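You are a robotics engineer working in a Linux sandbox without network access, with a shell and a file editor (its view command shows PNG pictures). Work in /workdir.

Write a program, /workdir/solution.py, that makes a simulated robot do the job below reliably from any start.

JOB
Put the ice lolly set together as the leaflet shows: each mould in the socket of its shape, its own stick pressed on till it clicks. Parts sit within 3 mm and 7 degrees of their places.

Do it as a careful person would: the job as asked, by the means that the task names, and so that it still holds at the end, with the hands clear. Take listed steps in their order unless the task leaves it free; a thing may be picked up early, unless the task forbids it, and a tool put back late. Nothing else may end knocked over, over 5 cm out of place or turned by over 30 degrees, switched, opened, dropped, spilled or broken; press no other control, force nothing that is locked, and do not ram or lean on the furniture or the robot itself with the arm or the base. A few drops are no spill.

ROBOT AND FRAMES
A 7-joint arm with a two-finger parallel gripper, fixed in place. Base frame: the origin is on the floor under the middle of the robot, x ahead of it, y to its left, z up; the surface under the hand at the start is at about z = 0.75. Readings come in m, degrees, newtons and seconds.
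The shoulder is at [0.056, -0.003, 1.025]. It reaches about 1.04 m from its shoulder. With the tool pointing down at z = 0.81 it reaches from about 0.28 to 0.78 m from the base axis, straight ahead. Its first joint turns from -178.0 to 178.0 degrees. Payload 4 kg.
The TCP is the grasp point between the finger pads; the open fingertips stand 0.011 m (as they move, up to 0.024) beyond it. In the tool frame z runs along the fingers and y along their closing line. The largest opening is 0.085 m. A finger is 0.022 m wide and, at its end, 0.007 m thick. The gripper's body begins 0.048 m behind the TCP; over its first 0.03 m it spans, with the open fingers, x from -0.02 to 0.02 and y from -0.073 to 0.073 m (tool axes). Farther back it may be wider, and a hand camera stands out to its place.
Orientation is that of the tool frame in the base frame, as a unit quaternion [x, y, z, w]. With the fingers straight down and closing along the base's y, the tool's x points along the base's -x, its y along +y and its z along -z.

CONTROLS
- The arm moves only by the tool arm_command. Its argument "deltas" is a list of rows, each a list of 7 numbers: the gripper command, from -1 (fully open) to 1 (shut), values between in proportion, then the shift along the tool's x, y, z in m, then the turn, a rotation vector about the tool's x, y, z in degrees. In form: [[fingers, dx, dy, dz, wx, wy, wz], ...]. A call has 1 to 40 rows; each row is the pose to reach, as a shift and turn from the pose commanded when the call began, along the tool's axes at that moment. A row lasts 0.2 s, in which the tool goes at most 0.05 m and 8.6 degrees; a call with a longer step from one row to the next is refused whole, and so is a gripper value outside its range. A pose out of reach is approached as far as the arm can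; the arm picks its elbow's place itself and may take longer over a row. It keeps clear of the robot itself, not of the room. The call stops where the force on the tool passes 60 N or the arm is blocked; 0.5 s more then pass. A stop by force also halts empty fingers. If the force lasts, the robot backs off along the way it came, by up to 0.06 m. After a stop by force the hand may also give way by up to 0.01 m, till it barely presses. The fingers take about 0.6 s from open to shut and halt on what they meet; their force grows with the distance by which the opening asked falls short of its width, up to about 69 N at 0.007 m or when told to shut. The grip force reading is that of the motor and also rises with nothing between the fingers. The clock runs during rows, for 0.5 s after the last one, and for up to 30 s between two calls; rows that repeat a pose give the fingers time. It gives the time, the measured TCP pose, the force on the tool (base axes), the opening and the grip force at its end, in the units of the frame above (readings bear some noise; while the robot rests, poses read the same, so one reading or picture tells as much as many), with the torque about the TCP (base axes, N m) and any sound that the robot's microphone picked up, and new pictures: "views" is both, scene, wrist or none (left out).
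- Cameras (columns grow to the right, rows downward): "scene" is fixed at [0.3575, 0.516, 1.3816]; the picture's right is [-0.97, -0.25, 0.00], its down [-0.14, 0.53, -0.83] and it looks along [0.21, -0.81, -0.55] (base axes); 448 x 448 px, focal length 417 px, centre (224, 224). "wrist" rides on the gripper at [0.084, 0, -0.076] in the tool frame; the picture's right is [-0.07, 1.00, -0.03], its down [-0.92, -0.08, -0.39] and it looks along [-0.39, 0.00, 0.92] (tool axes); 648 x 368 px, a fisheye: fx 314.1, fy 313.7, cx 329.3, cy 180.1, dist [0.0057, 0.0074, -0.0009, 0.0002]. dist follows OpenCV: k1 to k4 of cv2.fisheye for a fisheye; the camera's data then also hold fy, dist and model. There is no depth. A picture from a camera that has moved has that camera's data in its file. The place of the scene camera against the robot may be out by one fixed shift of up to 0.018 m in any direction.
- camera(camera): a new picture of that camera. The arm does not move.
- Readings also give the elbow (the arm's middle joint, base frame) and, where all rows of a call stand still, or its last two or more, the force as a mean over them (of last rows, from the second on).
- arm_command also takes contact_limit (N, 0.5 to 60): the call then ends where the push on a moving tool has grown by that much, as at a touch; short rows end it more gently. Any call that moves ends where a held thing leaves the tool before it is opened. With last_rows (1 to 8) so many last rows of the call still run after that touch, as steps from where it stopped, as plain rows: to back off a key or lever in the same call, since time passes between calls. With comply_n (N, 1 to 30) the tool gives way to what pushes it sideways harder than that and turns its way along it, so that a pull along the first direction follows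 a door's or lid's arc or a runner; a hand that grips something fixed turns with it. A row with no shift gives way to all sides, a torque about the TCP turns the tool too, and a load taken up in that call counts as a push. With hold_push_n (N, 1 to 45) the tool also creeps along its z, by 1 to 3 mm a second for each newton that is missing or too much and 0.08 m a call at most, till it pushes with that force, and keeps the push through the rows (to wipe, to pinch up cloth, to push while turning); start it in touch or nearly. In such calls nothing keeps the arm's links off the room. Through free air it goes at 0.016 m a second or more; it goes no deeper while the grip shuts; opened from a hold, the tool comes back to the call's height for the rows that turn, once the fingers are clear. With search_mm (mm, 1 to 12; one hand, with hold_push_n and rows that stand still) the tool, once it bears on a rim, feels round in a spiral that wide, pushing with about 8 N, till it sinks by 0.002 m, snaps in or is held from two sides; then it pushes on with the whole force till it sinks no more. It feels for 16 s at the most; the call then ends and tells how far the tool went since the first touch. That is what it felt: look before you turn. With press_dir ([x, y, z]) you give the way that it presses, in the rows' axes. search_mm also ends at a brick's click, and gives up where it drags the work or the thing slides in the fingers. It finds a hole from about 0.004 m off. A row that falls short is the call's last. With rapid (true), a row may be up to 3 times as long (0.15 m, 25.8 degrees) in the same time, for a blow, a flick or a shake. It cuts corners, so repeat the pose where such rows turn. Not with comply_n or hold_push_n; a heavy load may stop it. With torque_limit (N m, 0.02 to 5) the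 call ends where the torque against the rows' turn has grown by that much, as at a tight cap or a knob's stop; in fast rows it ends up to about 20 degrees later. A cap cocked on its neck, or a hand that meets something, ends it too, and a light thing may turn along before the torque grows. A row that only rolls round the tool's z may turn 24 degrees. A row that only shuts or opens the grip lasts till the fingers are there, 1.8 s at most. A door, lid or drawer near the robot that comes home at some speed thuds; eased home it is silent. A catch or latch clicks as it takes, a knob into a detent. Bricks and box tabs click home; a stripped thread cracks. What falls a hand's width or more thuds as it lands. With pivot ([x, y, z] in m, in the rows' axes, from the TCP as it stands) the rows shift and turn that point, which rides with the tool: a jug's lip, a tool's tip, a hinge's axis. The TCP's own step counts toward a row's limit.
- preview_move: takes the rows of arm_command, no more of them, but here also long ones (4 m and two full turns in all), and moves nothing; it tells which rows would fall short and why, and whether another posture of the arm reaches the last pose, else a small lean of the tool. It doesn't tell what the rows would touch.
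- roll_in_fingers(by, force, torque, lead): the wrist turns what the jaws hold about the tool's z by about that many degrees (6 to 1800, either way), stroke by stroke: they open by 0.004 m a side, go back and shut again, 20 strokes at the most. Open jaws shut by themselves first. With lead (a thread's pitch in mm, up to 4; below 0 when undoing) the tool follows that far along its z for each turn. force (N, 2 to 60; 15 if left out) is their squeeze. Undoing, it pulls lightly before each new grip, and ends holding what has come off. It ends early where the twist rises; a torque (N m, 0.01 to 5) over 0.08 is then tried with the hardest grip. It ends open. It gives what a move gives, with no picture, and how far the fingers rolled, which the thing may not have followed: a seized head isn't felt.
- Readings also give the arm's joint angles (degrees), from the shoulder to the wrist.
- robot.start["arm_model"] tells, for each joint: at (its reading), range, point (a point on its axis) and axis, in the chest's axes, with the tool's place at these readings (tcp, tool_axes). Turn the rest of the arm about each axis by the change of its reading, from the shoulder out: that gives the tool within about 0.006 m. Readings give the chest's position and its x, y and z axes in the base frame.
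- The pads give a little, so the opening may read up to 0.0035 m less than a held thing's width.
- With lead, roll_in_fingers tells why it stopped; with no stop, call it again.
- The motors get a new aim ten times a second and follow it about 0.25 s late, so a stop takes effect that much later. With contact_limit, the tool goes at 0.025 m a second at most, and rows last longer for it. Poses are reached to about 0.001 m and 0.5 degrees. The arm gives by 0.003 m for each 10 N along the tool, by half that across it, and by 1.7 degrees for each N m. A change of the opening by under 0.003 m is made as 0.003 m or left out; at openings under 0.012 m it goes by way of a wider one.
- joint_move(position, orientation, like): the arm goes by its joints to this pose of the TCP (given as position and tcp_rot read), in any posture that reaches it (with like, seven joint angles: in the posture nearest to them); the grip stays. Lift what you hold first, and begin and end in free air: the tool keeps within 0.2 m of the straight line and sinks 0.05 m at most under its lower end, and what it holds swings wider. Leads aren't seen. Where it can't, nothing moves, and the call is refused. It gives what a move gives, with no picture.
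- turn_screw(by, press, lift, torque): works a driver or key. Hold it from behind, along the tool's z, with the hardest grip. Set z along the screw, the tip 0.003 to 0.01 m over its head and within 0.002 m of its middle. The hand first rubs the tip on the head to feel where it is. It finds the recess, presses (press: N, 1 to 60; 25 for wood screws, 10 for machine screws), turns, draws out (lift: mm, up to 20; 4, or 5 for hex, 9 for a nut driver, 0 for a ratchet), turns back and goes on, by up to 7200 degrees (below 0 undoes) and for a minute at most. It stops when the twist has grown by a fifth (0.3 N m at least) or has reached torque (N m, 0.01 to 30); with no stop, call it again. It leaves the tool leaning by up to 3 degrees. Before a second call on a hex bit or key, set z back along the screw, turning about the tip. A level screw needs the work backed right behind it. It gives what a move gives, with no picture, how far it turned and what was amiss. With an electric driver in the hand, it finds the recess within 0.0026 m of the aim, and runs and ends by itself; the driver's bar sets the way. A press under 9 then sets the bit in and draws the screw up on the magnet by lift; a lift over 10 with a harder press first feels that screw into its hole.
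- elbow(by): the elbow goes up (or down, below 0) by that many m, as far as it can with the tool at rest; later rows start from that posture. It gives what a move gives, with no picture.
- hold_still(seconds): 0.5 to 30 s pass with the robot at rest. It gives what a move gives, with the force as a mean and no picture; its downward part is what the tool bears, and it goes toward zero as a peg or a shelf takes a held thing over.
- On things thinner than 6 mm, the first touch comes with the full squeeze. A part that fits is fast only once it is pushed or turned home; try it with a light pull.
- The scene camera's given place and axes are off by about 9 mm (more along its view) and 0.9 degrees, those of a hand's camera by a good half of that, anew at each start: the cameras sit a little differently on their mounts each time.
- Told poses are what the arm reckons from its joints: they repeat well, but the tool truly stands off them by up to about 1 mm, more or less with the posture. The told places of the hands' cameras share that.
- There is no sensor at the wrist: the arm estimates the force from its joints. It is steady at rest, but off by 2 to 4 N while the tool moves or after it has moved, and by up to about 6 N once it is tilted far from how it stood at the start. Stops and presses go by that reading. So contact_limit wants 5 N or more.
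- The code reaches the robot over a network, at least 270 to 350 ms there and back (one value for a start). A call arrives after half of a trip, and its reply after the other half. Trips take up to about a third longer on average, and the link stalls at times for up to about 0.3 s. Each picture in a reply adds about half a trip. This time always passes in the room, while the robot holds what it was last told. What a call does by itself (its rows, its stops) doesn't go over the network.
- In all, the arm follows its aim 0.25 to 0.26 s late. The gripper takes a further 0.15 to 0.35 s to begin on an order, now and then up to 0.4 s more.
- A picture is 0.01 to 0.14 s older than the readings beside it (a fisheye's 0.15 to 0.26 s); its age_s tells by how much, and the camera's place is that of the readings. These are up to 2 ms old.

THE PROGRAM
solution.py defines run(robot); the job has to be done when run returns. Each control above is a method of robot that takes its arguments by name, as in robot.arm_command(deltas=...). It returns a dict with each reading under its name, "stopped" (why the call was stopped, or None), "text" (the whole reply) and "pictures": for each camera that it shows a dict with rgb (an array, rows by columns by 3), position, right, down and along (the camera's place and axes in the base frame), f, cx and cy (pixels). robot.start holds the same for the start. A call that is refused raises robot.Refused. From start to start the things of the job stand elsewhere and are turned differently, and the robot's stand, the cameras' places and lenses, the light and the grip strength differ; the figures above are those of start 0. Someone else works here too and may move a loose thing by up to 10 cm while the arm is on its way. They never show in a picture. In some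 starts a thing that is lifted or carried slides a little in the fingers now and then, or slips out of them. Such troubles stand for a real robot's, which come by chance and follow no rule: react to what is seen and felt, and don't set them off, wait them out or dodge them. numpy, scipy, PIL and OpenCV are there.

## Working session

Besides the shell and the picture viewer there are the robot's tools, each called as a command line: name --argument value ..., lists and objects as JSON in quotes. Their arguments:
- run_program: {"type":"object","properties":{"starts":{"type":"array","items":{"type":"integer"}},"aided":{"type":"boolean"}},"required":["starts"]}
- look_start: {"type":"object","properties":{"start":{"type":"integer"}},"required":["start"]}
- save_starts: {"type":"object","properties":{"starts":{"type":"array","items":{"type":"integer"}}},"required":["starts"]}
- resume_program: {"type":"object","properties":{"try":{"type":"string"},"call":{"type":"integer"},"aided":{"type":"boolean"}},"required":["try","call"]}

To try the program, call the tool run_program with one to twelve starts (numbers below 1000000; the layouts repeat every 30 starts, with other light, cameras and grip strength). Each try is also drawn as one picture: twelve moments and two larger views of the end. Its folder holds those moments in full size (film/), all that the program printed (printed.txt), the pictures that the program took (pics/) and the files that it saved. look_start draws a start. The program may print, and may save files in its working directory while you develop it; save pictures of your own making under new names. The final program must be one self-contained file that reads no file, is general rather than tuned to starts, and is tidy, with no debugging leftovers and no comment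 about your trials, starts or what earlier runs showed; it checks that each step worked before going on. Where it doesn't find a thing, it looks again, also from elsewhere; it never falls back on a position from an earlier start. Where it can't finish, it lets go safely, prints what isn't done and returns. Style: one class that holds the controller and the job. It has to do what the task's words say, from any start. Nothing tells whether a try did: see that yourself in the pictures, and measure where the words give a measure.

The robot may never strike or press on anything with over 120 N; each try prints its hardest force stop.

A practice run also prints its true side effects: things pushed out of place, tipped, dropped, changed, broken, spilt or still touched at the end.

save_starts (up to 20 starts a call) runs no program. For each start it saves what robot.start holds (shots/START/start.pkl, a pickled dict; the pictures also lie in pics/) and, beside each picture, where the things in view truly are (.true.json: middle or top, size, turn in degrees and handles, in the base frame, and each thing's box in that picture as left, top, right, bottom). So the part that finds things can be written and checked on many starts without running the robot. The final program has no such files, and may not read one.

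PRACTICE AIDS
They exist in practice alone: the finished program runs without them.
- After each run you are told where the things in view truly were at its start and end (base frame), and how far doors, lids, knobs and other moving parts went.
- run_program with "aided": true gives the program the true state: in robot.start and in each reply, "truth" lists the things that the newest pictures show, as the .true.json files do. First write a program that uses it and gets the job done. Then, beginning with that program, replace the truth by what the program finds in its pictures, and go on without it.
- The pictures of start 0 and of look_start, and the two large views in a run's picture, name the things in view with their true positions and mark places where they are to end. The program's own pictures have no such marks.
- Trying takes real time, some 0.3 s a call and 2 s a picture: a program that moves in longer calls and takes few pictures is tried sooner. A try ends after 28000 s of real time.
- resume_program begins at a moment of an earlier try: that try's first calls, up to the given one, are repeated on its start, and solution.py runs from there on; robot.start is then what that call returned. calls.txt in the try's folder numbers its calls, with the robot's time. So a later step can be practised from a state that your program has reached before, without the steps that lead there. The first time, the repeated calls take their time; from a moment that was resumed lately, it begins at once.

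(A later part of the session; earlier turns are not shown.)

```bash
cd /workdir && cat src/b_vision.py
```

```text
# ---------------------------------------------------------------- pictures

def make_view(picture, tool, opening, mount):
    """A picture of the hand camera, white-balanced, with what is needed to measure in it."""
    told = frame(np.asarray(picture["position"]) * 1000)
    told[:3, :3] = Rotation.from_matrix(np.c_[picture["right"], picture["down"], picture["along"]]).as_matrix()
    rgb = picture["rgb"].astype(np.float32)
    some = rgb[::4, ::4].reshape(-1, 3)
    some = some[(some.min(1) > 35) & (some.min(1) > 0.62 * some.max(1))]
    if len(some):
        rgb /= np.median(some / some.mean(1, keepdims=True), axis=0)
    hue, saturation, value = cv2.split(cv2.cvtColor(cv2.GaussianBlur(rgb, (0, 0), 0.8) / 255, cv2.COLOR_RGB2HSV))
    view = SimpleNamespace(
        told=told, tool=tool, opening=opening, rgb=rgb, hue=(hue + 60) % 360 - 60,
        saturation=saturation * np.clip(value / 0.12, 0, 1),
        grey=cv2.GaussianBlur(rgb.mean(2), (0, 0), 0.7), dist=np.asarray(picture["dist"]),
        focal=np.array([picture["f"], picture["fy"]]), centre=np.array([picture["cx"], picture["cy"]]) - 0.5)
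    set_mount(view, mount)
    return view


def set_mount(view, mount):
    """Corrects the camera's told pose, and marks the pixels that lens rim and fingers leave free."""
    view.pose = view.told @ mount
    view.eye = inv(view.pose)
    rows, columns = np.indices(view.grey.shape)
    off_centre = np.hypot(columns - view.centre[0], rows - view.centre[1])
    view.free = np.uint8((view.grey > 8) | (off_centre < 0.45 * view.grey.shape[1]))
    view.free = cv2.erode(view.free, np.ones((9, 9)), borderValue=0)
    for low, high in hand_boxes(view.opening)[:6]:
        lattice = list(product(*np.linspace(low - 1.5, high + 1.5, 4).T))
        paint(view.free, project(view, carry(view.tool, lattice)), 0)


def distorted(view, off_axis):
    square = off_axis ** 2
    k1, k2, k3, k4 = view.dist
    return 1 + square * (k1 + square * (k2 + square * (k3 + square * k4)))


def project(view, points, eye=None):
    local = carry(view.eye if eye is None else eye, points)
    radius = np.hypot(local[..., 0], local[..., 1]) + 1e-9
    off_axis = np.arctan2(radius, local[..., 2])
    return local[..., :2] * (off_axis * distorted(view, off_axis) / radius)[..., None] * view.focal + view.centre


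def rays(view, pixels):
    flat = (pixels - view.centre) / view.focal
    off_axis = radius = norm(flat, axis=-1, keepdims=True)
    for _ in range(4):
        off_axis = radius / distorted(view, off_axis)
    return np.concatenate([unit(flat) * np.sin(off_axis), np.cos(off_axis)], -1) @ view.pose[:3, :3].T


def at_height(view, directions, z):
    return view.pose[:3, 3] + directions * (z - view.pose[2, 3]) / np.minimum(directions[..., 2:], -0.05)


def sample(image, pixels):
    pixels = np.float32(pixels)
    return cv2.remap(image, pixels[..., 0], pixels[..., 1], cv2.INTER_LINEAR)


def paint(mask, pixels, value):
    hull = cv2.convexHull(np.int32(np.round(np.clip(pixels, -2000, 2000) * 16)))
    cv2.fillConvexPoly(mask, hull, value, shift=4)


def views_of(views, point, radius, count):
    """The nearest views that show all of a level disc about the point."""
    rim = np.vstack([circle(radius, 0), circle(radius / 2, 0)]) + point
    whole = [view for view in views if sample(view.free, project(view, rim)[None]).all()]
    return sorted(whole, key=lambda view: norm(view.pose[:3, 3] - point))[:count]


def solve(misfit, step, spread, softness):
    """Robust Gauss-Newton on pixel misfits, with a prior of the given spread about a zero step."""
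    for _ in range(2):
        now = misfit(step)
        slope = np.stack([(misfit(step + probe * 1e-3) - now) * 1e3 for probe in np.diag(spread)], 1)
        weighted = slope.T / (1 + (now / softness) ** 2)
        step = step - spread * np.linalg.solve(weighted @ slope + np.eye(len(step)), weighted @ now + step / spread)
    return step


def along_loop(loop, spacing):
    """Evenly spaced points on a closed line, and its direction at each."""
    sides = np.roll(loop, -1, 0) - loop
    ends = np.r_[0, np.cumsum(norm(sides, axis=1))]
    at = np.arange(0, ends[-1], spacing)
    side = np.searchsorted(ends, at, "right") - 1
    heading = unit(sides[side])
    return loop[side] + heading * (at - ends[side])[:, None], heading


def with_normals(view, points, heading):
    pixels = project(view, points)
    ahead = unit(project(view, points + 0.1 * heading) - pixels)
    return pixels, np.c_[ahead[:, 1], -ahead[:, 0]]


def across(image, pixels, normals, offsets):
    return sample(image, pixels[:, None] + normals[:, None] * offsets[..., None])


# ---------------------------------------------------------------- the stand

def spot_stand(view, z, filled=()):
    """The stand's rough pose and scale from its pattern of sockets; the given points may be filled ones."""
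    cell, size = 2.0, 400
    corner = view.pose[:2, 3] - cell * size / 2
    plane = np.dstack([np.moveaxis(np.indices((size, size)), 0, -1) * cell + corner, np.full((size, size), z)])
    white = sample(view.rgb.min(2) * view.free, project(view, plane))
    around = cv2.morphologyEx(white, cv2.MORPH_CLOSE, cv2.getStructuringElement(cv2.MORPH_ELLIPSE, (25, 25)))
    holes = cv2.morphologyEx(np.uint8(white < 0.72 * around), cv2.MORPH_OPEN, np.ones((3, 3)))
    _, _, stats, middles = cv2.connectedComponentsWithStats(holes)
    area = stats[:, 4] * cell ** 2
    empty = middles[(area > 300) & (area < 1500)][:, ::-1] * cell + corner
    marks = np.array([complex(*point[:2]) for point in (*empty, *filled)])
    pattern = np.array([complex(*form.socket) for form in SHAPES.values()])
    best, least = None, 22.0
    for (one, other), (first, second) in product(permutations(marks, 2), (pattern[[0, 2]], pattern[[3, 4]])):
        factor = (other - one) / (second - first)
        if 0.8 < abs(factor) < 1.25:
            origin = one - factor * first
            miss = np.minimum(abs(origin + factor * pattern[:, None] - marks).min(1), 12).sum()
            if miss < least:
                pose = frame((origin.real, origin.imag, z), (0, 0, np.angle(factor, deg=True)))
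                best, least = SimpleNamespace(pose=pose, scale=abs(factor), miss=miss), miss
    return best


def fit_stand(stand, views, sockets, spread, reaches, parts=()):
    """Fits the mouths of the named sockets to the pictures.

    The spread covers the stand's pose (6), its scale (1) and the camera's mount (6).
    Gives the new stand, the change of the mount and the share of the outline that fits.
    """
    loops = [along_loop(socket_mouth(shape), 2.0) for shape in sockets]
    model, heading = (np.vstack(column) for column in zip(*loops))
    masks = [uncovered(view, parts) for view in views]
    step, edges = np.zeros(13), []

    def pixels_of(step, view, points):
        world = carry(nudged(stand.pose, step), points * (stand.scale + step[6]))
        return project(view, world, inv(view.pose @ frame(step[7:10], step[10:])))

    def misfit(step):
        return np.concatenate([((pixels_of(step, view, points) - found) * normals).sum(1)
                               for view, points, found, normals in edges])

    for reach in reaches:
        edges, shown = [], 0
        for view, mask in zip(views, masks):
            pixels = pixels_of(step, view, model)
            ahead = unit(pixels_of(step, view, model + 0.1 * heading) - pixels)
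            normals = np.c_[-ahead[:, 1], ahead[:, 0]]
            offsets = np.arange(-reach - 1, reach + 1.01, 0.25)
            profile = across(view.grey, pixels, normals, offsets)
            rise, offsets = profile[:, 4:] - profile[:, :-4], offsets[2:-2]
            peak = np.clip(rise - rise.max(1, keepdims=True) / 2, 0, None)
            peak *= abs(offsets - offsets[rise.argmax(1), None]) < 2
            found = pixels + normals * (peak @ offsets / (peak.sum(1) + 1e-9))[:, None]
            seen = sample(mask, pixels[None])[0] > 0
            good = seen & (rise.max(1) > 4)
            shown += seen.sum()
            edges.append((view, model[good], found[good], normals[good]))
        step = solve(misfit, step, np.array(spread) + 1e-6, max(0.5, reach / 4))
    fitted = SimpleNamespace(pose=nudged(stand.pose, step), scale=stand.scale + step[6])
    return fitted, frame(step[7:10], step[10:]), (abs(misfit(step)) < 1.5).sum() / max(shown, 30)


# ---------------------------------------------------------------- moulds and sticks

def uncovered(view, parts):
    """The pixels that neither the hand nor the given parts cover."""
    mask = np.ones_like(view.free)
    for part in parts:
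        if carry(view.eye, middle_of(part))[2] > 30:
            for solid in solids_of(part, part.pose):
                paint(mask, project(view, solid), 0)
    return cv2.erode(mask, np.ones((7, 7))) & view.free


def likeness(view, part):
    """How much each pixel has the part's colour, from 0 to 1."""
    slack = 13 if part.hue < 75 else 28
    return np.float32(np.clip((view.saturation - 0.42 * part.saturation ** 2) / 0.08, 0, 1)
                      * np.clip(3 - 3 * abs(view.hue - part.hue) / slack, 0, 1))


def silhouette(view, solids):
    """Points on the outline of a union of convex solids, with the outline's direction."""
    eye = view.pose[:3, 3]
    sight = solids[0].mean(0) - eye
    right = unit(np.cross(view.pose[:3, 1], sight))
    axes = np.c_[right, np.cross(unit(sight), right), unit(sight)]

    def flatten(points):
        local = (points - eye) @ axes
        return local[:, :2] / local[:, 2:] * norm(sight)

    hulls = [solid[cv2.convexHull(np.float32(flatten(solid)), returnPoints=False)[:, 0]] for solid in solids]
    loops = [along_loop(hull, 2.2 * norm(sight) / view.focal[0]) for hull in hulls]
    points, heading = (np.vstack(column) for column in zip(*loops))
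    flat, outer = flatten(points), np.ones(len(points), bool)
    for corners in map(flatten, hulls):
        outward = unit(np.roll(corners, -1, 0) - corners)[:, ::-1] * [1, -1]
        outer &= (flat @ outward.T - (corners * outward).sum(1)).max(1) > -0.02
    outer &= norm(np.cross(heading, unit(points - eye)), axis=1) > 0.12
    return points[outer], heading[outer]


def colour_edges(view, alike, pixels, normals, reach):
    """Where the part's colour ends along each normal, and whether it does end there."""
    offsets = np.arange(-reach - 2, reach + 2.01, 0.5)
    total = np.cumsum(across(alike, pixels, normals, offsets), 1)
    fall, offsets = (2 * total[:, 4:-4] - total[:, :-8] - total[:, 8:]) / 4, offsets[4:-4] + 0.25
    best = (np.minimum(fall, 0.9) - 0.2 * abs(offsets) / reach).argmax(1)
    found = offsets[best]
    for _ in range(2):
        tint = across(view.rgb, pixels, normals, found[:, None] + np.arange(-3, 3.01, 0.5))
        tint = tint - tint.mean(2, keepdims=True)
        tint -= tint[:, -2:].mean(1, keepdims=True)
        inside = tint[:, :2].mean(1, keepdims=True)
        share = (tint * inside).sum(2) / ((inside ** 2).sum(2) + 1e-6)
        found = found + np.clip((share[:, 2:-2].mean(1) - 0.5) * 4.5, -1, 1)
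    return pixels + normals * found[:, None], fall[np.arange(len(best)), best] > 0.5


def fit_part(part, pose, views, spread, reaches, others):
    """Fits the part's outline, as far down as it is bare, to the pictures.

    Gives the pose and the share of the outline in sight that fits.
    """
    sights = []
    for view in views:
        distance = norm(carry(pose, -UP * MIDDLE[part.kind]) - view.pose[:3, 3])
        hiding = [other for other in others
                  if other.shape == part.shape or norm(middle_of(other) - view.pose[:3, 3]) < distance]
        sights.append((view, likeness(view, part), uncovered(view, hiding)))
    step, edges = np.zeros(6), []

    def misfit(step):
        now = nudged(pose, step)
        return np.concatenate([((project(view, carry(now, points)) - found) * normals).sum(1)
                               for view, points, found, normals in edges])

    for reach in reaches:
        edges, shown, now = [], 0, nudged(pose, step)
        for view, alike, mask in sights:
            points, heading = silhouette(view, solids_of(part, now))
            pixels, normals = with_normals(view, points, heading)
            found, good = colour_edges(view, alike, pixels, normals, reach)
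            points = carry(inv(now), points)
            seen = (sample(mask, pixels[None])[0] > 0) & (points[:, 2] > -part.bare * part.scale)
            good &= seen & (sample(mask, found[None])[0] > 0)
            shown += seen.sum()
            edges.append((view, points[good], found[good], normals[good]))
        step = solve(misfit, step, np.array(spread, float), max(0.5, reach / 3))
    return nudged(pose, step), (abs(misfit(step)) < 1).sum() / max(shown, 40)


def colour_patches(view, table, known):
    """The patches of one strong colour that are of a part's size."""
    change = cv2.morphologyEx(cv2.medianBlur(view.hue, 3), cv2.MORPH_GRADIENT, np.ones((3, 3)))
    even = change < np.where(view.hue < 75, 7, 25)
    mask = np.uint8((view.saturation > 0.3) & even) & uncovered(view, known)
    count, labels, stats, _ = cv2.connectedComponentsWithStats(mask, connectivity=4)
    patches = []
    for label in np.flatnonzero(stats[1:count, 4] > 60) + 1:
        inside = labels == label
        hull = cv2.moments(cv2.convexHull(cv2.findNonZero(np.uint8(inside))))
        ray = rays(view, np.array([hull["m10"], hull["m01"]]) / max(hull["m00"], 1))
        pixel = norm(at_height(view, ray, table + 60) - view.pose[:3, 3]) / view.focal[0]
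        if 350 < hull["m00"] * pixel ** 2 < 6000:
            left, top, width, height = stats[label, :4]
            near = view.grey[max(top - 8, 0):top + height + 8, max(left - 8, 0):left + width + 8]
            patches.append((*view.pose[:3, 3], *ray, np.median(view.hue[inside]),
                            np.median(view.saturation[inside]), np.median(near) / np.median(view.grey[::8, ::8])))
    return np.reshape(patches, (-1, 9))


def coloured_things(views, table, known):
    """Places where patches of one colour meet from several views, those on a dark ground first."""
    found = [colour_patches(view, table, known) for view in views]
    owner = np.repeat(np.arange(len(views)), [len(patches) for patches in found])
    eyes, sights, looks = np.split(np.vstack(found), [3, 6], axis=1)
    heights = table + np.arange(0, 125, 3.0)[:, None]
    things = []
    for eye, sight, look in zip(eyes, sights, looks):
        same = abs(looks[:, 0] - look[0]) < (6 if look[0] < 75 else 14)
        points = eye + sight * (heights - eye[2]) / sight[2]
        votes = np.exp(-(norm(np.cross(points[:, None] - eyes[same], sights[same]), axis=2) / 8) ** 2)
        support = sum(votes[:, owner[same] == index].max(1) for index in set(owner[same]))
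        best = support.argmax()
        hue, saturation, ground = np.average(looks[same], axis=0, weights=votes[best])
        things.append(SimpleNamespace(point=points[best], support=support[best], hue=hue,
                                      saturation=saturation, ground=ground))
    kept = []
    for thing in sorted(things, key=lambda thing: -thing.support):
        if thing.support > 1.6 and not any(
                norm(thing.point - other.point) < 30 and abs(thing.hue - other.hue) < 9 for other in kept):
            kept.append(thing)
    return sorted(kept, key=lambda thing: thing.ground - 0.05 * thing.support)


def likely_poses(part, point, views, turns, known):
    """The given attitudes of the part about a point, ranked by overlap with its colour there."""
    sights = []
    for view in views:
        radius = int(75 * view.focal[0] / norm(point - view.pose[:3, 3]))
        corner = project(view, point) - radius
        window = np.dstack(np.meshgrid(*[np.arange(2 * radius)] * 2)) + corner
        mask = sample(uncovered(view, known), window)
        patch = cv2.morphologyEx(np.uint8(sample(likeness(view, part), window) > 0.5), cv2.MORPH_CLOSE, np.ones((3, 3)))
        count, labels = cv2.connectedComponents(patch & mask)
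        core = labels[radius * 3 // 4:radius * 5 // 4, radius * 3 // 4:radius * 5 // 4]
        if core.any():
            patch = np.uint8(labels == np.bincount(core[core > 0]).argmax())
            sights.append((view, corner, mask, patch, cv2.findNonZero(patch)[:, 0].mean(0)))
    if len(sights) < 2:
        return []

    def drawn(pose):
        solids = solids_of(part, pose)
        for view, corner, mask, _, _ in sights:
            shape = np.zeros_like(mask)
            for solid in solids:
                paint(shape, project(view, solid) - corner, 1)
            yield shape & mask

    to_shift = np.linalg.pinv(np.vstack([(project(view, point + np.eye(3)) - project(view, point)).T
                                         for view, *_ in sights]))
    ranked = []
    for turn in turns:
        pose = frame(point) @ turn @ frame(UP * MIDDLE[part.kind] * part.scale)
        off = [sight[4] - cv2.findNonZero(shape)[:, 0].mean(0) if shape.any() else (0, 0)
               for sight, shape in zip(sights, drawn(pose))]
        pose = frame(to_shift @ np.ravel(off)) @ pose
        overlap = [(shape & sight[3]).sum() / (shape | sight[3]).sum() for sight, shape in zip(sights, drawn(pose))]
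        ranked.append((np.mean(overlap), pose))
    return sorted(ranked, key=lambda entry: -entry[0])


def attitudes(shape, upright):
    """Ways a part may stand or, if it need not be upright, lie."""
    spins = [spin(angle) for angle in np.arange(0, 360 / SHAPES[shape].folds, 15 if upright else 30)]
    if upright:
        return spins
    leans = [spin(heading) @ frame(turn=(tilt, 0, 0))
             for tilt, every in ((35, 30), (70, 15), (90, 15), (120, 20), (180, 360))
             for heading in range(0, 360, every)]
    return [lean @ turn for lean in leans for turn in spins]


def recognise(thing, wanted, scale, views, known, upright):
    """Which of the wanted parts a coloured thing is, with its pose; None if it is none of them."""
    views = views_of(views, thing.point, 30, 4)
    best = None
    for kind, shape in wanted:
        low, high = SHAPES[shape].hues
        if not low < thing.hue < high:
            continue
        part = SimpleNamespace(kind=kind, shape=shape, scale=scale, hue=thing.hue, saturation=thing.saturation,
                               bare=BARE[kind] if upright else np.inf)
        for overlap, pose in likely_poses(part, thing.point, views, attitudes(shape, upright), known)[:2 if upright else 8]:
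            if overlap > 0.55:
                pose, fit = fit_part(part, pose, views, [10] * 3 + [5 if upright else 20] * 2 + [20],
                                     (6, 4, 3, 2, 2), known)
                if fit > (best.fit if best else 0.72):
                    best = SimpleNamespace(**vars(part), pose=pose, fit=fit)
    return best


# ---------------------------------------------------------------- what else stands about

def tall_things(views, table):
    """Points on whatever rises well above the table, by stereo between neighbouring views."""
    def mean(image):
        return cv2.blur(image, (9, 9))

    small = [cv2.resize(view.grey, None, fx=0.5, fy=0.5, interpolation=cv2.INTER_AREA) for view in views]
    fine = [np.log(image + 20) - cv2.GaussianBlur(np.log(image + 20), (0, 0), 2) for image in small]
    valid = [cv2.erode(view.free[::2, ::2], np.ones((9, 9))) for view in views]
    rows, columns = small[0].shape
    pixels = np.dstack(np.meshgrid(np.arange(columns), np.arange(rows))) * 2 + 0.5
    clouds = []
    for index, view in enumerate(views):
        sights = rays(view, pixels)
        coarse = cv2.resize(sights, None, fx=0.25, fy=0.25, interpolation=cv2.INTER_AREA)
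        drop = view.pose[2, 3] - table
        heights = view.pose[2, 3] - 1 / np.linspace(1 / (drop + 15), 1 / (drop - 300), 56)
        near = np.argsort([norm(other.pose[:3, 3] - view.pose[:3, 3]) for other in views])[1:5]
        power = mean(fine[index] ** 2)
        scores = []
        for z in heights:
            matches = []
            for other in near:
                where = np.float32(project(views[other], at_height(view, coarse, z)) - 0.5) / 2
                where = cv2.resize(where, (columns, rows))
                image = sample(fine[other], where)
                match = mean(image * fine[index]) / np.sqrt((mean(image ** 2) + 2e-5) * (power + 2e-5))
                matches.append(match * sample(valid[other], where))
            scores.append(np.sort(matches, axis=0)[-2:].mean(0))
        scores = np.array(scores)
        z = heights[scores.argmax(0)]
        rival = np.where(abs(np.arange(len(heights))[:, None, None] - scores.argmax(0)) > 4, scores, 0).max(0)
        sure = (scores.max(0) > np.maximum(0.65, rival + 0.15)) & (valid[index] > 0) & (z > table + 45)
        sure = cv2.erode(np.uint8(sure), np.ones((3, 3))) > 0
        clouds.append(at_height(view, sights, z[..., None])[sure & (fine[index] ** 2 > power)])
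    trees = [cKDTree(cloud) for cloud in clouds if len(cloud)]
    points = np.vstack(clouds)
    witnesses = sum((tree.query(points, distance_upper_bound=8)[0] < 8 for tree in trees), np.zeros(len(points)))
    return points[witnesses >= 2]
```

```bash
cd /workdir && cat src/c_plan.py src/d_ctrl.py; cat dev_hooks.py; cat build.sh brief.sh ed.py
```

```text
# ---------------------------------------------------------------- grips and room for the hand

def grips(part):
    """Ways to take a part near its top: the tool's pose in the part's frame, the width there, a cost."""
    faces = SHAPES[part.shape].faces
    if part.kind == "stick":
        outline, every = circle(KNOB_RADIUS, 0), 15
    elif part.shape == "round":
        outline, every = circle(SHAPES["round"].half[0], 0), 15
    else:  # the pads bear on the faces' ends, not on the rounding between them
        outline, every = ring(part.shape, 0, 0).reshape(faces, -1, 3)[:, [0, -1]].reshape(-1, 3), 90 if faces == 4 else 30
    for angle in range(0, 360, every):
        points = carry(spin(-angle), outline * part.scale)
        sides = [points[abs(points[:, 1] - end) < 0.2].mean(0) for end in (points[:, 1].min(), points[:, 1].max())]
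        pinch = spin(angle) @ frame(np.mean(sides, 0) - UP * GRIP_DEPTH[part.kind])
        on_corners = part.kind == "mould" and faces in (3, 6) and angle % 60 == 30
        for tilt, short in product(range(-70, 71, 5), (0, 5, 10)):
            yield SimpleNamespace(pose=pinch @ frame(turn=(0, 180 + tilt, 0)) @ frame(-UP * (PAD_MIDDLE + short)),
                                  width=np.ptp(points[:, 1]), cost=(tilt / 22) ** 2 + short / 2 + 6 * on_corners)


def surface_of(part):
    """Points all over a part, as an obstacle."""
    points = []
    for solid in solids_of(part, part.pose):
        upper, lower = np.split(solid, 2)
        points.append(np.linspace(upper[::3], lower[::3], 2 + int(norm(upper[0] - lower[0]) / 10)).reshape(-1, 3))
    return np.vstack(points)


def thinned(points, cell):
    return points[np.unique(np.round(points / cell), axis=0, return_index=True)[1]]


def gaps(tool, boxes, points):
    """How far each of the boxes, which ride with the tool, is from the nearest of the points."""
    local = carry(inv(tool), points)
    local = local[norm(local, axis=1) < 280, None]
    return np.maximum(boxes[:, 0] - local, local - boxes[:, 1]).max(2).min(0, initial=100)


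def bottoms(tool, boxes):
    """The height of each box's lowest corner."""
    return tool[2, 3] + (boxes * tool[2, :3]).min(1).sum(1)


def over(value, easy, hard):
    """A cost that begins at the easy value and is 1 at the hard one."""
    return np.sum(np.maximum((value - easy) / (hard - easy), 0) ** 2)


# ---------------------------------------------------------------- the controller and the job

class LollyJob:
    """Drives the robot through the job. A step that did not work raises a RuntimeError."""

    def __init__(self, robot):
        self.robot, self.state = robot, robot.start
        model = robot.start["arm_model"]
        axes = np.array([*model["point"], model["tcp"]]) * 1000
        self.shoulder = np.array(robot.start["chest position"]) * 1000 + [*axes[0, :2], axes[1, 2]]
        self.links = norm(np.diff(axes[1::2], axis=0), axis=1)
        self.stretch = self.links[0] + self.links[1] - 15
        self.aim = self.tool()  # the commanded pose, from which rows count
        self.opening = OPEN
        self.mount = np.eye(4)  # the hand camera's true pose in its told one
        self.table = 750
        self.stand = None
        self.parts = {}
        self.clutter = np.empty((0, 3))
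        self.tubes = []
        self.surveys = 0
        self.held = None
        self.snapped = False
        self.done = set()

    # ------------------------------------------------------------ the arm's build

    def tool(self):
        return frame(np.array(self.state["position"]) * 1000,
                     Rotation.from_quat(self.state["tcp_rot"]).as_rotvec(degrees=True))

    def limbs(self, point, pointing):
        """Upper arm and forearm as vectors, with the elbow up."""
        upper, fore, hand = self.links
        wrist = point - hand * pointing - self.shoulder
        ahead = unit(wrist)
        along = min((upper ** 2 - fore ** 2 + wrist @ wrist) / (2 * norm(wrist)), upper - 0.1)
        elbow = ahead * along + unit(UP - ahead * ahead[2]) * np.sqrt(upper ** 2 - along ** 2)
        return elbow, wrist - elbow

    def tool_pose(self, point, pointing, roll):
        """The pose with the given angle of the last joint, drawn in as far as the reach demands."""
        wrist = sum(self.limbs(point, pointing))
        point = point - unit(wrist * LEVEL) * max(norm(wrist) - self.stretch, 0) * norm(wrist) / norm(wrist * LEVEL)
        fore = self.limbs(point, pointing)[1]
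        x = unit(fore - pointing * (fore @ pointing))
        pose = frame(point)
        pose[:3, :3] = np.c_[x, np.cross(pointing, x), pointing]
        return pose @ spin(-roll)

    def joints(self, pose):
        """The joint angles for a tool pose, with the elbow up; the fifth without its sign."""
        upper, fore = self.limbs(pose[:3, 3], pose[:3, 2])
        outward = unit((upper + fore) * LEVEL)
        turn, lean, roll = np.degrees(np.arctan2([outward[1], upper @ outward, fore @ pose[:3, 1]],
                                                 [outward[0], upper[2], fore @ pose[:3, 0]]))
        twist = angle_between(np.cross(upper, fore), np.cross(fore, pose[:3, 2]))
        return np.array([turn, lean, 0, angle_between(upper, fore), twist, angle_between(fore, pose[:3, 2]), roll])

    def strain(self, pose):
        """How awkward a pose is for the arm; infinite where it can't be had."""
        reach = norm(sum(self.limbs(pose[:3, 3], pose[:3, 2])))
        *_, elbow, twist, wrist, roll = self.joints(pose)
        value = np.array([reach, elbow, twist, wrist, -wrist, abs(roll)])
        easy, hard = np.array([[self.stretch - 45, 125, 50, 95, -35, 70], [self.stretch, 141, 120, 113, -14, 152]])
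        return 4 * over(value, easy, hard) if (value < hard).all() else np.inf

    def station(self, azimuth, radius, lean, roll=0):
        """A pose high above everything, with the fingers leaning away from the robot."""
        outward = spin(azimuth)[:3, 0]
        pointing = unit(outward * np.tan(np.radians(lean)) - UP)
        return self.tool_pose(self.shoulder + outward * radius + UP * 165, pointing, roll)

    # ------------------------------------------------------------ moving

    def follow(self, poses, batch=20, **options):
        """Sends the tool through the poses; tells whether it did so without a stop."""
        for first in range(0, len(poses), batch):
            steps = inv(self.aim) @ np.array(poses[first:first + batch])
            rows = [[1 - 2 * self.opening / OPEN, *step[:3, 3] / 1000, *turn_of(step)] for step in steps]
            self.state = self.robot.arm_command(deltas=np.round(rows, 6).tolist(), **options)
            self.snapped |= "snap" in str(self.state.get("heard"))
            # A stop resets the commanded pose; in free air it is drawn gently to the measured one.
            lag = inv(self.aim @ steps[-1]) @ self.tool()
            share = 1 if self.state["stopped"] else 0.15 * (self.push() < 5)
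            self.aim = rigid(self.aim @ steps[-1] @ frame(lag[:3, 3] * share, turn_of(lag) * share))
            if self.held:
                self.check_hold()
            if self.state["stopped"]:
                return False
            if norm(lag[:3, 3]) + norm(turn_of(lag)) > 8 + norm(self.state["ft_force"]) / 2:
                self.aim = self.tool()
                raise RuntimeError("the arm fell short")
        return True

    def check_hold(self):
        part = self.held
        part.pose = self.tool() @ part.in_hand
        if self.state["gripper_width"] * 1000 < self.opening + 1.2:
            self.held = None
            raise RuntimeError("it is not between the fingers")

    def path(self, start, goal):
        """Poses a row apart; the last joint goes evenly, and so never through its limit."""
        rolls = [self.joints(start)[6], self.joints(goal)[6]]
        rolls = [roll + 360 * round((self.state["joint angles"][6] - roll) / 360) * (abs(roll) > 158) for roll in rolls]
        count = 1
        while count < 300:
            between = zip(*(np.linspace(*ends, count + 1)[1:] for ends in
                            ((start[:3, 3], goal[:3, 3]), (start[:3, 2], goal[:3, 2]), rolls)))
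            poses = [self.tool_pose(point, unit(pointing), roll) for point, pointing, roll in between]
            steps = inv([start] + poses[:-1]) @ poses
            longest = max(max(norm(step[:3, 3]) / 40, norm(turn_of(step)) / 7.5) for step in steps)
            if longest <= 1:
                return poses
            count = int(count * longest) + 1
        raise RuntimeError("the arm finds no smooth way")

    def move(self, *goals):
        """Through free air, coming to rest at each goal."""
        poses = [self.aim]
        for goal in goals:
            poses += self.path(poses[-1], goal)
            poses += poses[-1:] * 2
        if not self.follow(poses[1:]):
            raise RuntimeError("the arm was stopped on its way")

    def travel(self, goal):
        """Up, across over everything in the way, and down to the goal."""
        ends = self.aim, goal
        boxes, obstacles = self.boxes(), self.obstacles(self.held)
        hanging = max(pose[2, 3] - bottoms(pose, boxes).min() for pose in self.path(*ends))
        lowest = max(self.table + TALLEST * self.stand.scale + 12 + hanging, ends[0][2, 3], goal[2, 3])
        for height in np.arange(lowest, max(lowest, self.table + 320 + hanging) + 1, 20):
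            raised = [frame(UP * (height - end[2, 3])) @ end for end in ends]
            if min(gaps(pose, boxes, obstacles).min() for pose in self.path(*raised)) > 25:
                break
        self.move(*raised, goal)

    def shift(self, way, step=20, **options):
        """Straight along the way in rows of the given length; tells whether nothing stopped it."""
        shares = np.linspace(0, 1, int(norm(way) / step) + 2)[1:]
        return self.follow([frame(way * share) @ self.aim for share in (*shares, 1)], 40, **options)

    def set_fingers(self, opening):
        self.opening = float(np.clip(opening, 0, OPEN))
        self.follow([self.aim] * 4)

    def push(self):
        return self.state["ft_force"][2]

    def rise(self):
        """Up above everything."""
        offset = self.aim[:3, 3] - self.shoulder
        self.move(frame(UP * max(125 - offset[2], 0)) @ self.aim,
                  self.station(np.degrees(np.arctan2(offset[1], offset[0])), 600, 27))
        self.straighten(12)

    def straighten(self, slack):
        """Brings the elbow back on top if it has wandered; only for high in the air."""
        angles = self.joints(self.aim)
        if abs(angles - self.state["joint angles"])[:3].max() > slack:
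            with suppress(self.robot.Refused):
                self.state = self.robot.joint_move(position=self.state["position"], orientation=self.state["tcp_rot"],
                                                   like=angles.tolist())
                self.aim = self.tool()

    def boxes(self):
        """The hand with what it holds."""
        if not self.held:
            return hand_boxes(self.opening)
        load = [(solid.min(0), solid.max(0)) for solid in solids_of(self.held, self.held.in_hand)]
        return np.concatenate([hand_boxes(self.opening), load])

    def obstacles(self, but):
        length, width, _ = np.array(STAND_SIZE) * self.stand.scale / 2
        top = list(product(np.linspace(-length, length, 20), np.linspace(-width, width, 13), [0]))
        return np.vstack([self.clutter, carry(self.stand.pose, top),
                          *(surface_of(part) for part in self.parts.values() if part is not but)])



# ==== DEV ONLY
import sys as _s, pickle as _p, time as _t, traceback as _tb
np.set_printoptions(suppress=True, linewidth=200, precision=1)
class _Rec:
    def __init__(s, r): s.r=r; s.start=r.start; s.Refused=r.Refused; s.log=[]; s.T={}; s.note(r.start)
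    def note(s, o): s.T.update({t['name']:t for t in o.get('truth',[])})
    def __getattr__(s, n):
        def f(**k):
            try: o=getattr(s.r,n)(**k)
            except s.Refused as e: s.log.append((n,k,str(e))); print('   REFUSED',n,e); raise
            s.log.append((n,k,{**o,'pictures':{c:{**p,'rgb':cv2.imencode('.png',p['rgb'])[1]} for c,p in (o.get('pictures') or {}).items()}})); s.note(o)
            if o.get('stopped') or o.get('heard'): print('   #%d'%len(s.log),str(o.get('stopped')).split(';')[0].replace('the force on the tool changed by as much as was asked','touch')[:90],o.get('heard'),o['ft_force'],o['gripper_width'])
            return o
        return f
def _fmt(T): return '%s %s'%(T[:3,3],turn_of(T))
def _hook(R):
    global fit_part, fit_stand
    last={}
    fp,fs=fit_part,fit_stand
    def fit_part(*a): r=fp(*a); last.setdefault('f',[]).append(round(float(r[1]),2)); return r
    def fit_stand(*a): r=fs(*a); last.setdefault('f',[]).append(round(float(r[2]),2)); return r
    def terr(p):
        t=R.T.get(f'{p.shape} lolly {p.kind}')
        return '' if not t else 'err %s tilt %.1f/%d'%(np.r_[(carry(p.pose,[0,0,-LENGTH[p.kind]/2*p.scale])-np.array(t['centre'])*1000)],tilt_of(p.pose),t['tilt'])
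    def wrap(n,after):
        g=getattr(LollyJob,n,None)
        if not g: return
        def f(j,*a,**k):
            b=a[0].pose.copy() if a and hasattr(a[0],'pose') else None; last['f']=[]; t=_t.process_time()
            if n=='place': print('==',a[0].kind,a[0].shape,'call',len(R.log),'clock',j.state['clock'],'at',a[0].pose[:3,3],'tilt %.0f'%tilt_of(a[0].pose))
            try: r=g(j,*a,**k)
            except RuntimeError as e: print('  !!',n,'#%d'%len(R.log),e); raise
            print('  ',n,after(j,a,r,b,_t.process_time()-t)); return r
        setattr(LollyJob,n,f)
    wrap('place',lambda j,a,r,b,t:'ok')
    wrap('measure',lambda j,a,r,b,t:'#%d %s%s %s d %s %s %s'%(len(R.log),a[0].kind,'*' if a[0] is j.held else '',last['f'],(a[0].pose-b)[:3,3],turn_of(a[0].pose@inv(b)),terr(a[0])))
    wrap('measure_stand',lambda j,a,r,b,t:'#%d %s d %s %.1f %s'%(len(R.log),last['f'],(j.stand.pose-b)[:2,3],turn_of(j.stand.pose@inv(b))[2],'err %s'%(j.stand.pose[:3,3]-np.array(R.T['lolly stand']['centre'])*1000-UP*17*j.stand.scale) if 'lolly stand' in R.T else ''))
    wrap('let_go',lambda j,a,r,b,t:last['f'])
    wrap('choose_grip',lambda j,a,r,b,t:'tilt %.0f cost %.1f q %s t%.1f'%(180-tilt_of(r.pose),r.cost,j.joints(b@r.pose).round(),t))
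    wrap('pick',lambda j,a,r,b,t:'w %.1f/%.1f F %s q %s'%(j.state['gripper_width']*1000,a[0].width,j.state['gripper_force'],np.round(j.state['joint angles'])))
    wrap('push_home',lambda j,a,r,b,t:'%s off %s F %s q %s'%(r,(a[0].pose-seat_of(a[0],j.stand))[:3,3],j.state['ft_force'],np.round(j.state['joint angles'])))
    wrap('take_stock',lambda j,a,r,b,t:'#%d stand %s k %.3f parts %d %s'%(len(R.log),_fmt(j.stand.pose),j.stand.scale,len(j.parts),' '.join('%s%s:%.2f/%.0f'%(p.shape[0],p.kind[0],p.fit,tilt_of(p.pose)) for k,p in j.parts.items() if k not in j.done)))
_run=run
def run(robot):
    R=_Rec(robot); _hook(R); out=_s.stdout
    if 'REPLAY' not in globals(): _s.stdout=open('dev.txt','w',buffering=1)
    try: _run(R)
    except Exception: _tb.print_exc(file=_s.stdout)
    finally:
        if 'REPLAY' not in globals(): _p.dump((robot.start,R.log),open('log.pkl','wb'))
        if 'REPLAY' not in globals():
            _s.stdout.close(); _s.stdout=out; print(''.join(l for l in open('dev.txt') if l.startswith(('The ','Not ')) or 'Error' in l))
#!/bin/bash
cd /workdir; cat src/[a-f]_*.py > solution.py
[ "$1" = dev ] && cat dev_hooks.py >> solution.py
python3 -m py_compile solution.py && wc -l solution.py
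#!/bin/bash
# brief.sh RUN : only the notable lines
for r in "$@"; do echo "--- $r"; grep -E "==|^The |^Not |push_home|#[0-9]+ (stopped|None)|REFUSED|Error|take_stock" /workdir/runs/$r/dev.txt | sed -E 's/ clock [0-9.]+//; s/stopped in row [0-9]+: //; s/ F \[.*\] q / q /; s/ (None|snap|thud) \[.*/ \1/; s/ +/ /g' | awk '/^==|^The|^Not|take_stock/{printf "\n"} {printf "%s", $0} END{print ""}' | cut -c1-260; done
def edit(p,*pairs):
    s=open(p).read()
    for a,b in pairs:
        if isinstance(a,tuple): i=s.index(a[0]); j=s.index(a[1],i); s=s[:i]+b+s[j:]
        else:
            assert a in s,a; s=s.replace(a,b)
    open(p,'w').write(s)
```

```bash
cd /workdir && sed -n '/== stick hexagon/,$p' runs/016_start3/dev.txt | cut -c1-170 | sed -E 's/ +/ /g' | head -110; cat replay.py
```

```text
== stick hexagon call 173 clock 376.8 at [621.2 273.3 854.5] tilt 0
 choose_grip tilt 0 cost 0.0 q [26. 52. 0. 60. 0. 68. 49.] t0.7
 measure #176 stick [1.0] d [0.1 0.6 2. ] [-0.4 -0.2 2. ] err [ 0.4 -0.3 0.6] tilt 0.2/0
 measure #178 stick [1.0] d [ 0.3 0.1 -0. ] [-0.2 0.4 -0.4] err [ 0.4 -0.4 0.5] tilt 0.4/0
 pick w 14.4/15.0 F 61.8 q [ 19. 51. -19. 53. 15. 78. 42.]
 measure #185 stick* [0.9] d [-0.7 0. -0.9] [-0.1 -0.2 -0.5] err [-0.9 -0.2 -1. ] tilt 0.3/1
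 measure_stand #185 [0.77, 1.0, 0.0, 1.0, 0.0] d [-0.1 -0. ] 0.6 err [-0. 0.3 0.4]
 measure #187 stick* [0.88] d [ 0.3 0. -0.1] [-0.3 0.1 0.2] err [ 0. 0.5 -0.2] tilt 0.2/0
 measure_stand #187 [0.67, 1.0, 0.0, 0.97, 0.0] d [ 0. -0.1] 0.1 err [0. 0.1 0.4]
 #192 stopped in row 14: touch snap [0.7, 1.2, 2.1] 0.0144
 push_home True off [ 0.7 0.1 -0.7] F [0.7, 1.2, 2.1] q [ 12. 27. 8. 107. -5. 47. -51.]
 let_go [0.78, 0.23]
 measure_stand #200 [0.8, 1.0, 0.0, 0.96, 0.0] d [0.1 0.1] -0.1 err [0.1 0.3 0.4]
 place ok
== stick flat call 200 clock 432.6 at [555. 329.6 859.8] tilt 1
 choose_grip tilt 0 cost 0.0 q [34. 47. 0. 70. 1. 62. -5.] t0.7
 measure #202 stick [1.0] d [ 1. -0. 1.6] [0.3 1.5 0.5] err [-0.1 -0.4 0.5] tilt 0.1/0
 measure #204 stick [0.98] d [-0. -0. -0.6] [ 0.1 0. -0. ] err [-0.1 -0.4 -0.1] tilt 0.1/0
 pick w 14.4/15.0 F 65.0 q [ 28. 45. -11. 63. 8. 73. -8.]
 measure #210 stick* [0.97] d [ 0.2 -0.5 -0.4] [ 0.8 0.3 -0.4] err [-0.2 -0.9 -0.6] tilt 1.0/1
 measure_stand #210 [0.85, 0.94, 0.62, 1.0, 0.98] d [-0.3 -0.7] -0.3 err [-0.2 -0.4 0.4]
 measure #212 stick* [0.98] d [-0.9 -0.6 -0.8] [ 0.7 -1.1 -0.1] err [-0.2 -0.6 -0.7] tilt 1.4/0
 measure_stand #212 [0.84, 0.94, 0.65, 1.0, 1.0] d [-0. -0.] -0.0 err [-0.2 -0.5 0.4]
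 #214 stopped in row 11: touch None [0.2, 0.0, 0.1] 0.0144
 #217 stopped in row 9: touch None [-0.1, -0.5, 0.3] 0.0144
 #221 stopped in row 18: touch snap [-0.1, 1.0, 0.3] 0.0144
 push_home True off [-0.9 -0.1 -1.3] F [-0.1, 1.0, 0.3] q [ -5. 30. -6. 103. 6. 49. 20.]
 let_go [0.74, 0.05]
 measure_stand #229 [0.77, 0.8, 0.73, 0.96, 1.0] d [-0.1 0.2] -0.0 err [-0.2 -0.3 0.4]
 place ok
== stick square call 229 clock 490.6 at [454.1 332.6 860.2] tilt 1
 choose_grip tilt 0 cost 0.0 q [ 40. 38. 0. 89. 1. 53. -54.] t0.7
 measure #231 stick [1.0] d [0.4 0.4 1. ] [-0.1 0.8 0.9] err [-0.3 0. 0.2] tilt 0.2/0
 measure #233 stick [1.0] d [ 0.1 0.2 -0.5] [-0.1 0.3 -0.3] err [-0.4 0.1 -0.3] tilt 0.1/0
 pick w 14.4/15.0 F 65.8 q [ 38. 34. -4. 83. 2. 63. -54.]
 measure #239 stick* [0.95] d [-0.5 -0.1 -0.1] [ 0.1 -0.3 0. ] err [-0.3 -0.4 -0.1] tilt 0.4/0
 measure_stand #239 [0.88, 0.78, 0.88, 0.79, 1.0] d [ 0.3 -0. ] -0.1 err [ 0.1 -0.3 0.4]
 measure #241 stick* [0.94] d [-0.6 -0.5 -0.6] [ 0.2 -0.8 0. ] err [-0. -0.5 -0.3] tilt 1.0/0
 measure_stand #241 [0.89, 0.78, 0.89, 0.7, 1.0] d [-0.1 -0.3] 0.0 err [-0. -0.6 0.4]
 #246 stopped in row 16: touch snap [0.9, -0.3, 0.4] 0.0144
 push_home True off [ 0.3 0.1 -0.8] F [0.9, -0.3, 0.4] q [-12. 33. -6. 96. 5. 52. 43.]
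 let_go [0.8, 0.16]
 measure_stand #254 [0.85, 0.79, 0.82, 0.81, 1.0] d [0. 0.2] -0.1 err [ 0. -0.4 0.4]
 place ok
== stick triangle call 254 clock 541.7 at [558.1 233.7 859.7] tilt 1
 choose_grip tilt 0 cost 0.0 q [25. 42. 0. 80. 0. 57. 35.] t0.7
 measure #256 stick [1.0] d [0.3 0.3 1.4] [-0.3 0.4 0. ] err [-0.6 -0.1 0.1] tilt 0.1/0
 measure #258 stick [0.97] d [ 0.6 -0.3 -0.6] [ 0.1 0.4 -0.3] err [-0.3 -0.3 -0.5] tilt 0.4/0
 pick w 14.4/15.0 F 66.7 q [ 17. 40. -14. 74. 9. 68. 29.]
 measure #264 stick* [0.82, 0.81] d [-0. -0.3 -0. ] [ 0.3 0.1 -0.4] err [-0.6 -0.9 0.3] tilt 0.5/1
 measure_stand #264 [0.84, 0.0, 0.38, 1.0, 0.91] d [-0.5 -0.2] -0.1 err [-0.5 -0.7 0.4]
 measure #266 stick* [0.89] d [-0.6 0.2 0.2] [-0.1 -0.5 0. ] err [ 0. -0.9 -0.6] tilt 0.6/0
 measure_stand #266 [0.8, 0.0, 0.38, 0.97, 0.88] d [-0. 0.] -0.1 err [-0.5 -0.6 0.4]
 #268 stopped in row 11: touch None [2.0, -0.3, -0.3] 0.0144
 #271 stopped in row 20: touch snap [-0.4, 1.0, 1.6] 0.0144
 push_home True off [1. 0.3 0. ] F [-0.4, 1.0, 1.6] q [ -2. 34. -11. 94. 8. 53. 42.]
 let_go [0.74, 0.05]
 measure_stand #279 [0.67, 0.68, 0.0, 0.81, 0.91] d [0.6 0.2] -0.1 err [ 0.2 -0.4 0.4]
 place ok
== stick round call 279 clock 592.0 at [469.5 215.9 855.3] tilt 1
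 choose_grip tilt 0 cost 0.0 q [ 28. 33. 0. 100. 0. 46. -13.] t0.7
 measure #281 stick [1.0] d [0.6 0.2 1.4] [-0.6 0.9 -0.3] err [0.1 0. 0.8] tilt 0.1/0
 measure #283 stick [1.0] d [ 0.1 -0. -0.7] [ 0.1 0.3 -0. ] err [-0. 0.1 0. ] tilt 0.4/0
 pick w 14.4/15.0 F 70.0 q [ 24. 29. -6. 94. 3. 57. -16.]
 measure #289 stick* [0.93] d [-0.3 -0.1 -0.2] [-0.3 0.4 -1.6] err [-0.3 0.3 -0.1] tilt 0.4/0
 measure_stand #289 [0.0, 0.66, 0.82, 0.0, 0.93] d [-0.4 0.6] 0.3 err [-0.2 0.2 0.4]
 measure #291 stick* [0.87] d [ 0.2 0.6 -0.6] [-0.5 0.2 0.4] err [-1.1 0.1 -1.1] tilt 0.4/1
 measure_stand #291 [0.0, 0.67, 0.81, 0.0, 0.91] d [-0.1 0. ] 0.1 err [-0.3 0.2 0.4]
 #296 stopped in row 15: touch snap [-0.1, 1.1, 0.0] 0.0144
 push_home True off [ 0.6 0. -0.6] F [-0.1, 1.1, 0.0] q [ 4. 35. 11. 92. -9. 53. -39.]
 let_go [0.97, 0.11]
 measure_stand #304 [0.62, 0.62, 0.75, 0.75, 0.97] d [0.5 0.4] 0.0 err [0.2 0.6 0.4]
 place ok
The set is put together.
# replay.py RUN [calls to draw...] : feeds the logged replies to the run's own solution.py (or the current sources with NEW=1)
import pickle,sys,os,cv2,numpy as np,copy
run=sys.argv[1]; draw=[int(a) for a in sys.argv[2:]]
start,L=pickle.load(open(f'runs/{run}/log.pkl','rb'))
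class End(BaseException): pass
class Fake:
    class Refused(Exception): pass
    def __init__(s): s.start=start; s.i=0
    def __getattr__(s,n):
        def f(**k):
            if s.i>=len(L) or (draw and s.i>=max(draw)): raise End
            m,kk,o=L[s.i]; s.i+=1
            if isinstance(o,str): raise s.Refused(o)
            return {**o,'pictures':{c:{**p,'rgb':cv2.imdecode(p['rgb'],1)} for c,p in o['pictures'].items()}}
        return f
G={'REPLAY':1}; exec(compile(open('solution.py' if os.environ.get('NEW') else f'runs/{run}/solution.py').read(),'solution.py','exec'),G)
F=Fake(); J=G['LollyJob']; saved={}
def keep(name):
    g=getattr(J,name)
    def f(j,*a):
        if name!='survey' and F.i in draw: saved.setdefault(F.i,[]).append((name,copy.deepcopy(({k:v for k,v in vars(j).items() if k!='robot'},a))))
        r=g(j,*a)
        if name=='survey' and F.i in draw: saved.setdefault(F.i,[]).append((name,copy.deepcopy(({k:v for k,v in vars(j).items() if k!='robot'},(r,)))))
        return r
    setattr(J,name,f)
for n in ('measure','measure_stand','survey','choose_grip'): keep(n)
out=sys.stdout; sys.stdout=open('v/replay.txt','w')
try: G['run'](F)
except End: pass
sys.stdout=out
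for i,v in saved.items(): pickle.dump(v,open(f'v/case_{run}_{i}.pkl','wb')); print(i,[n for n,_ in v])
```

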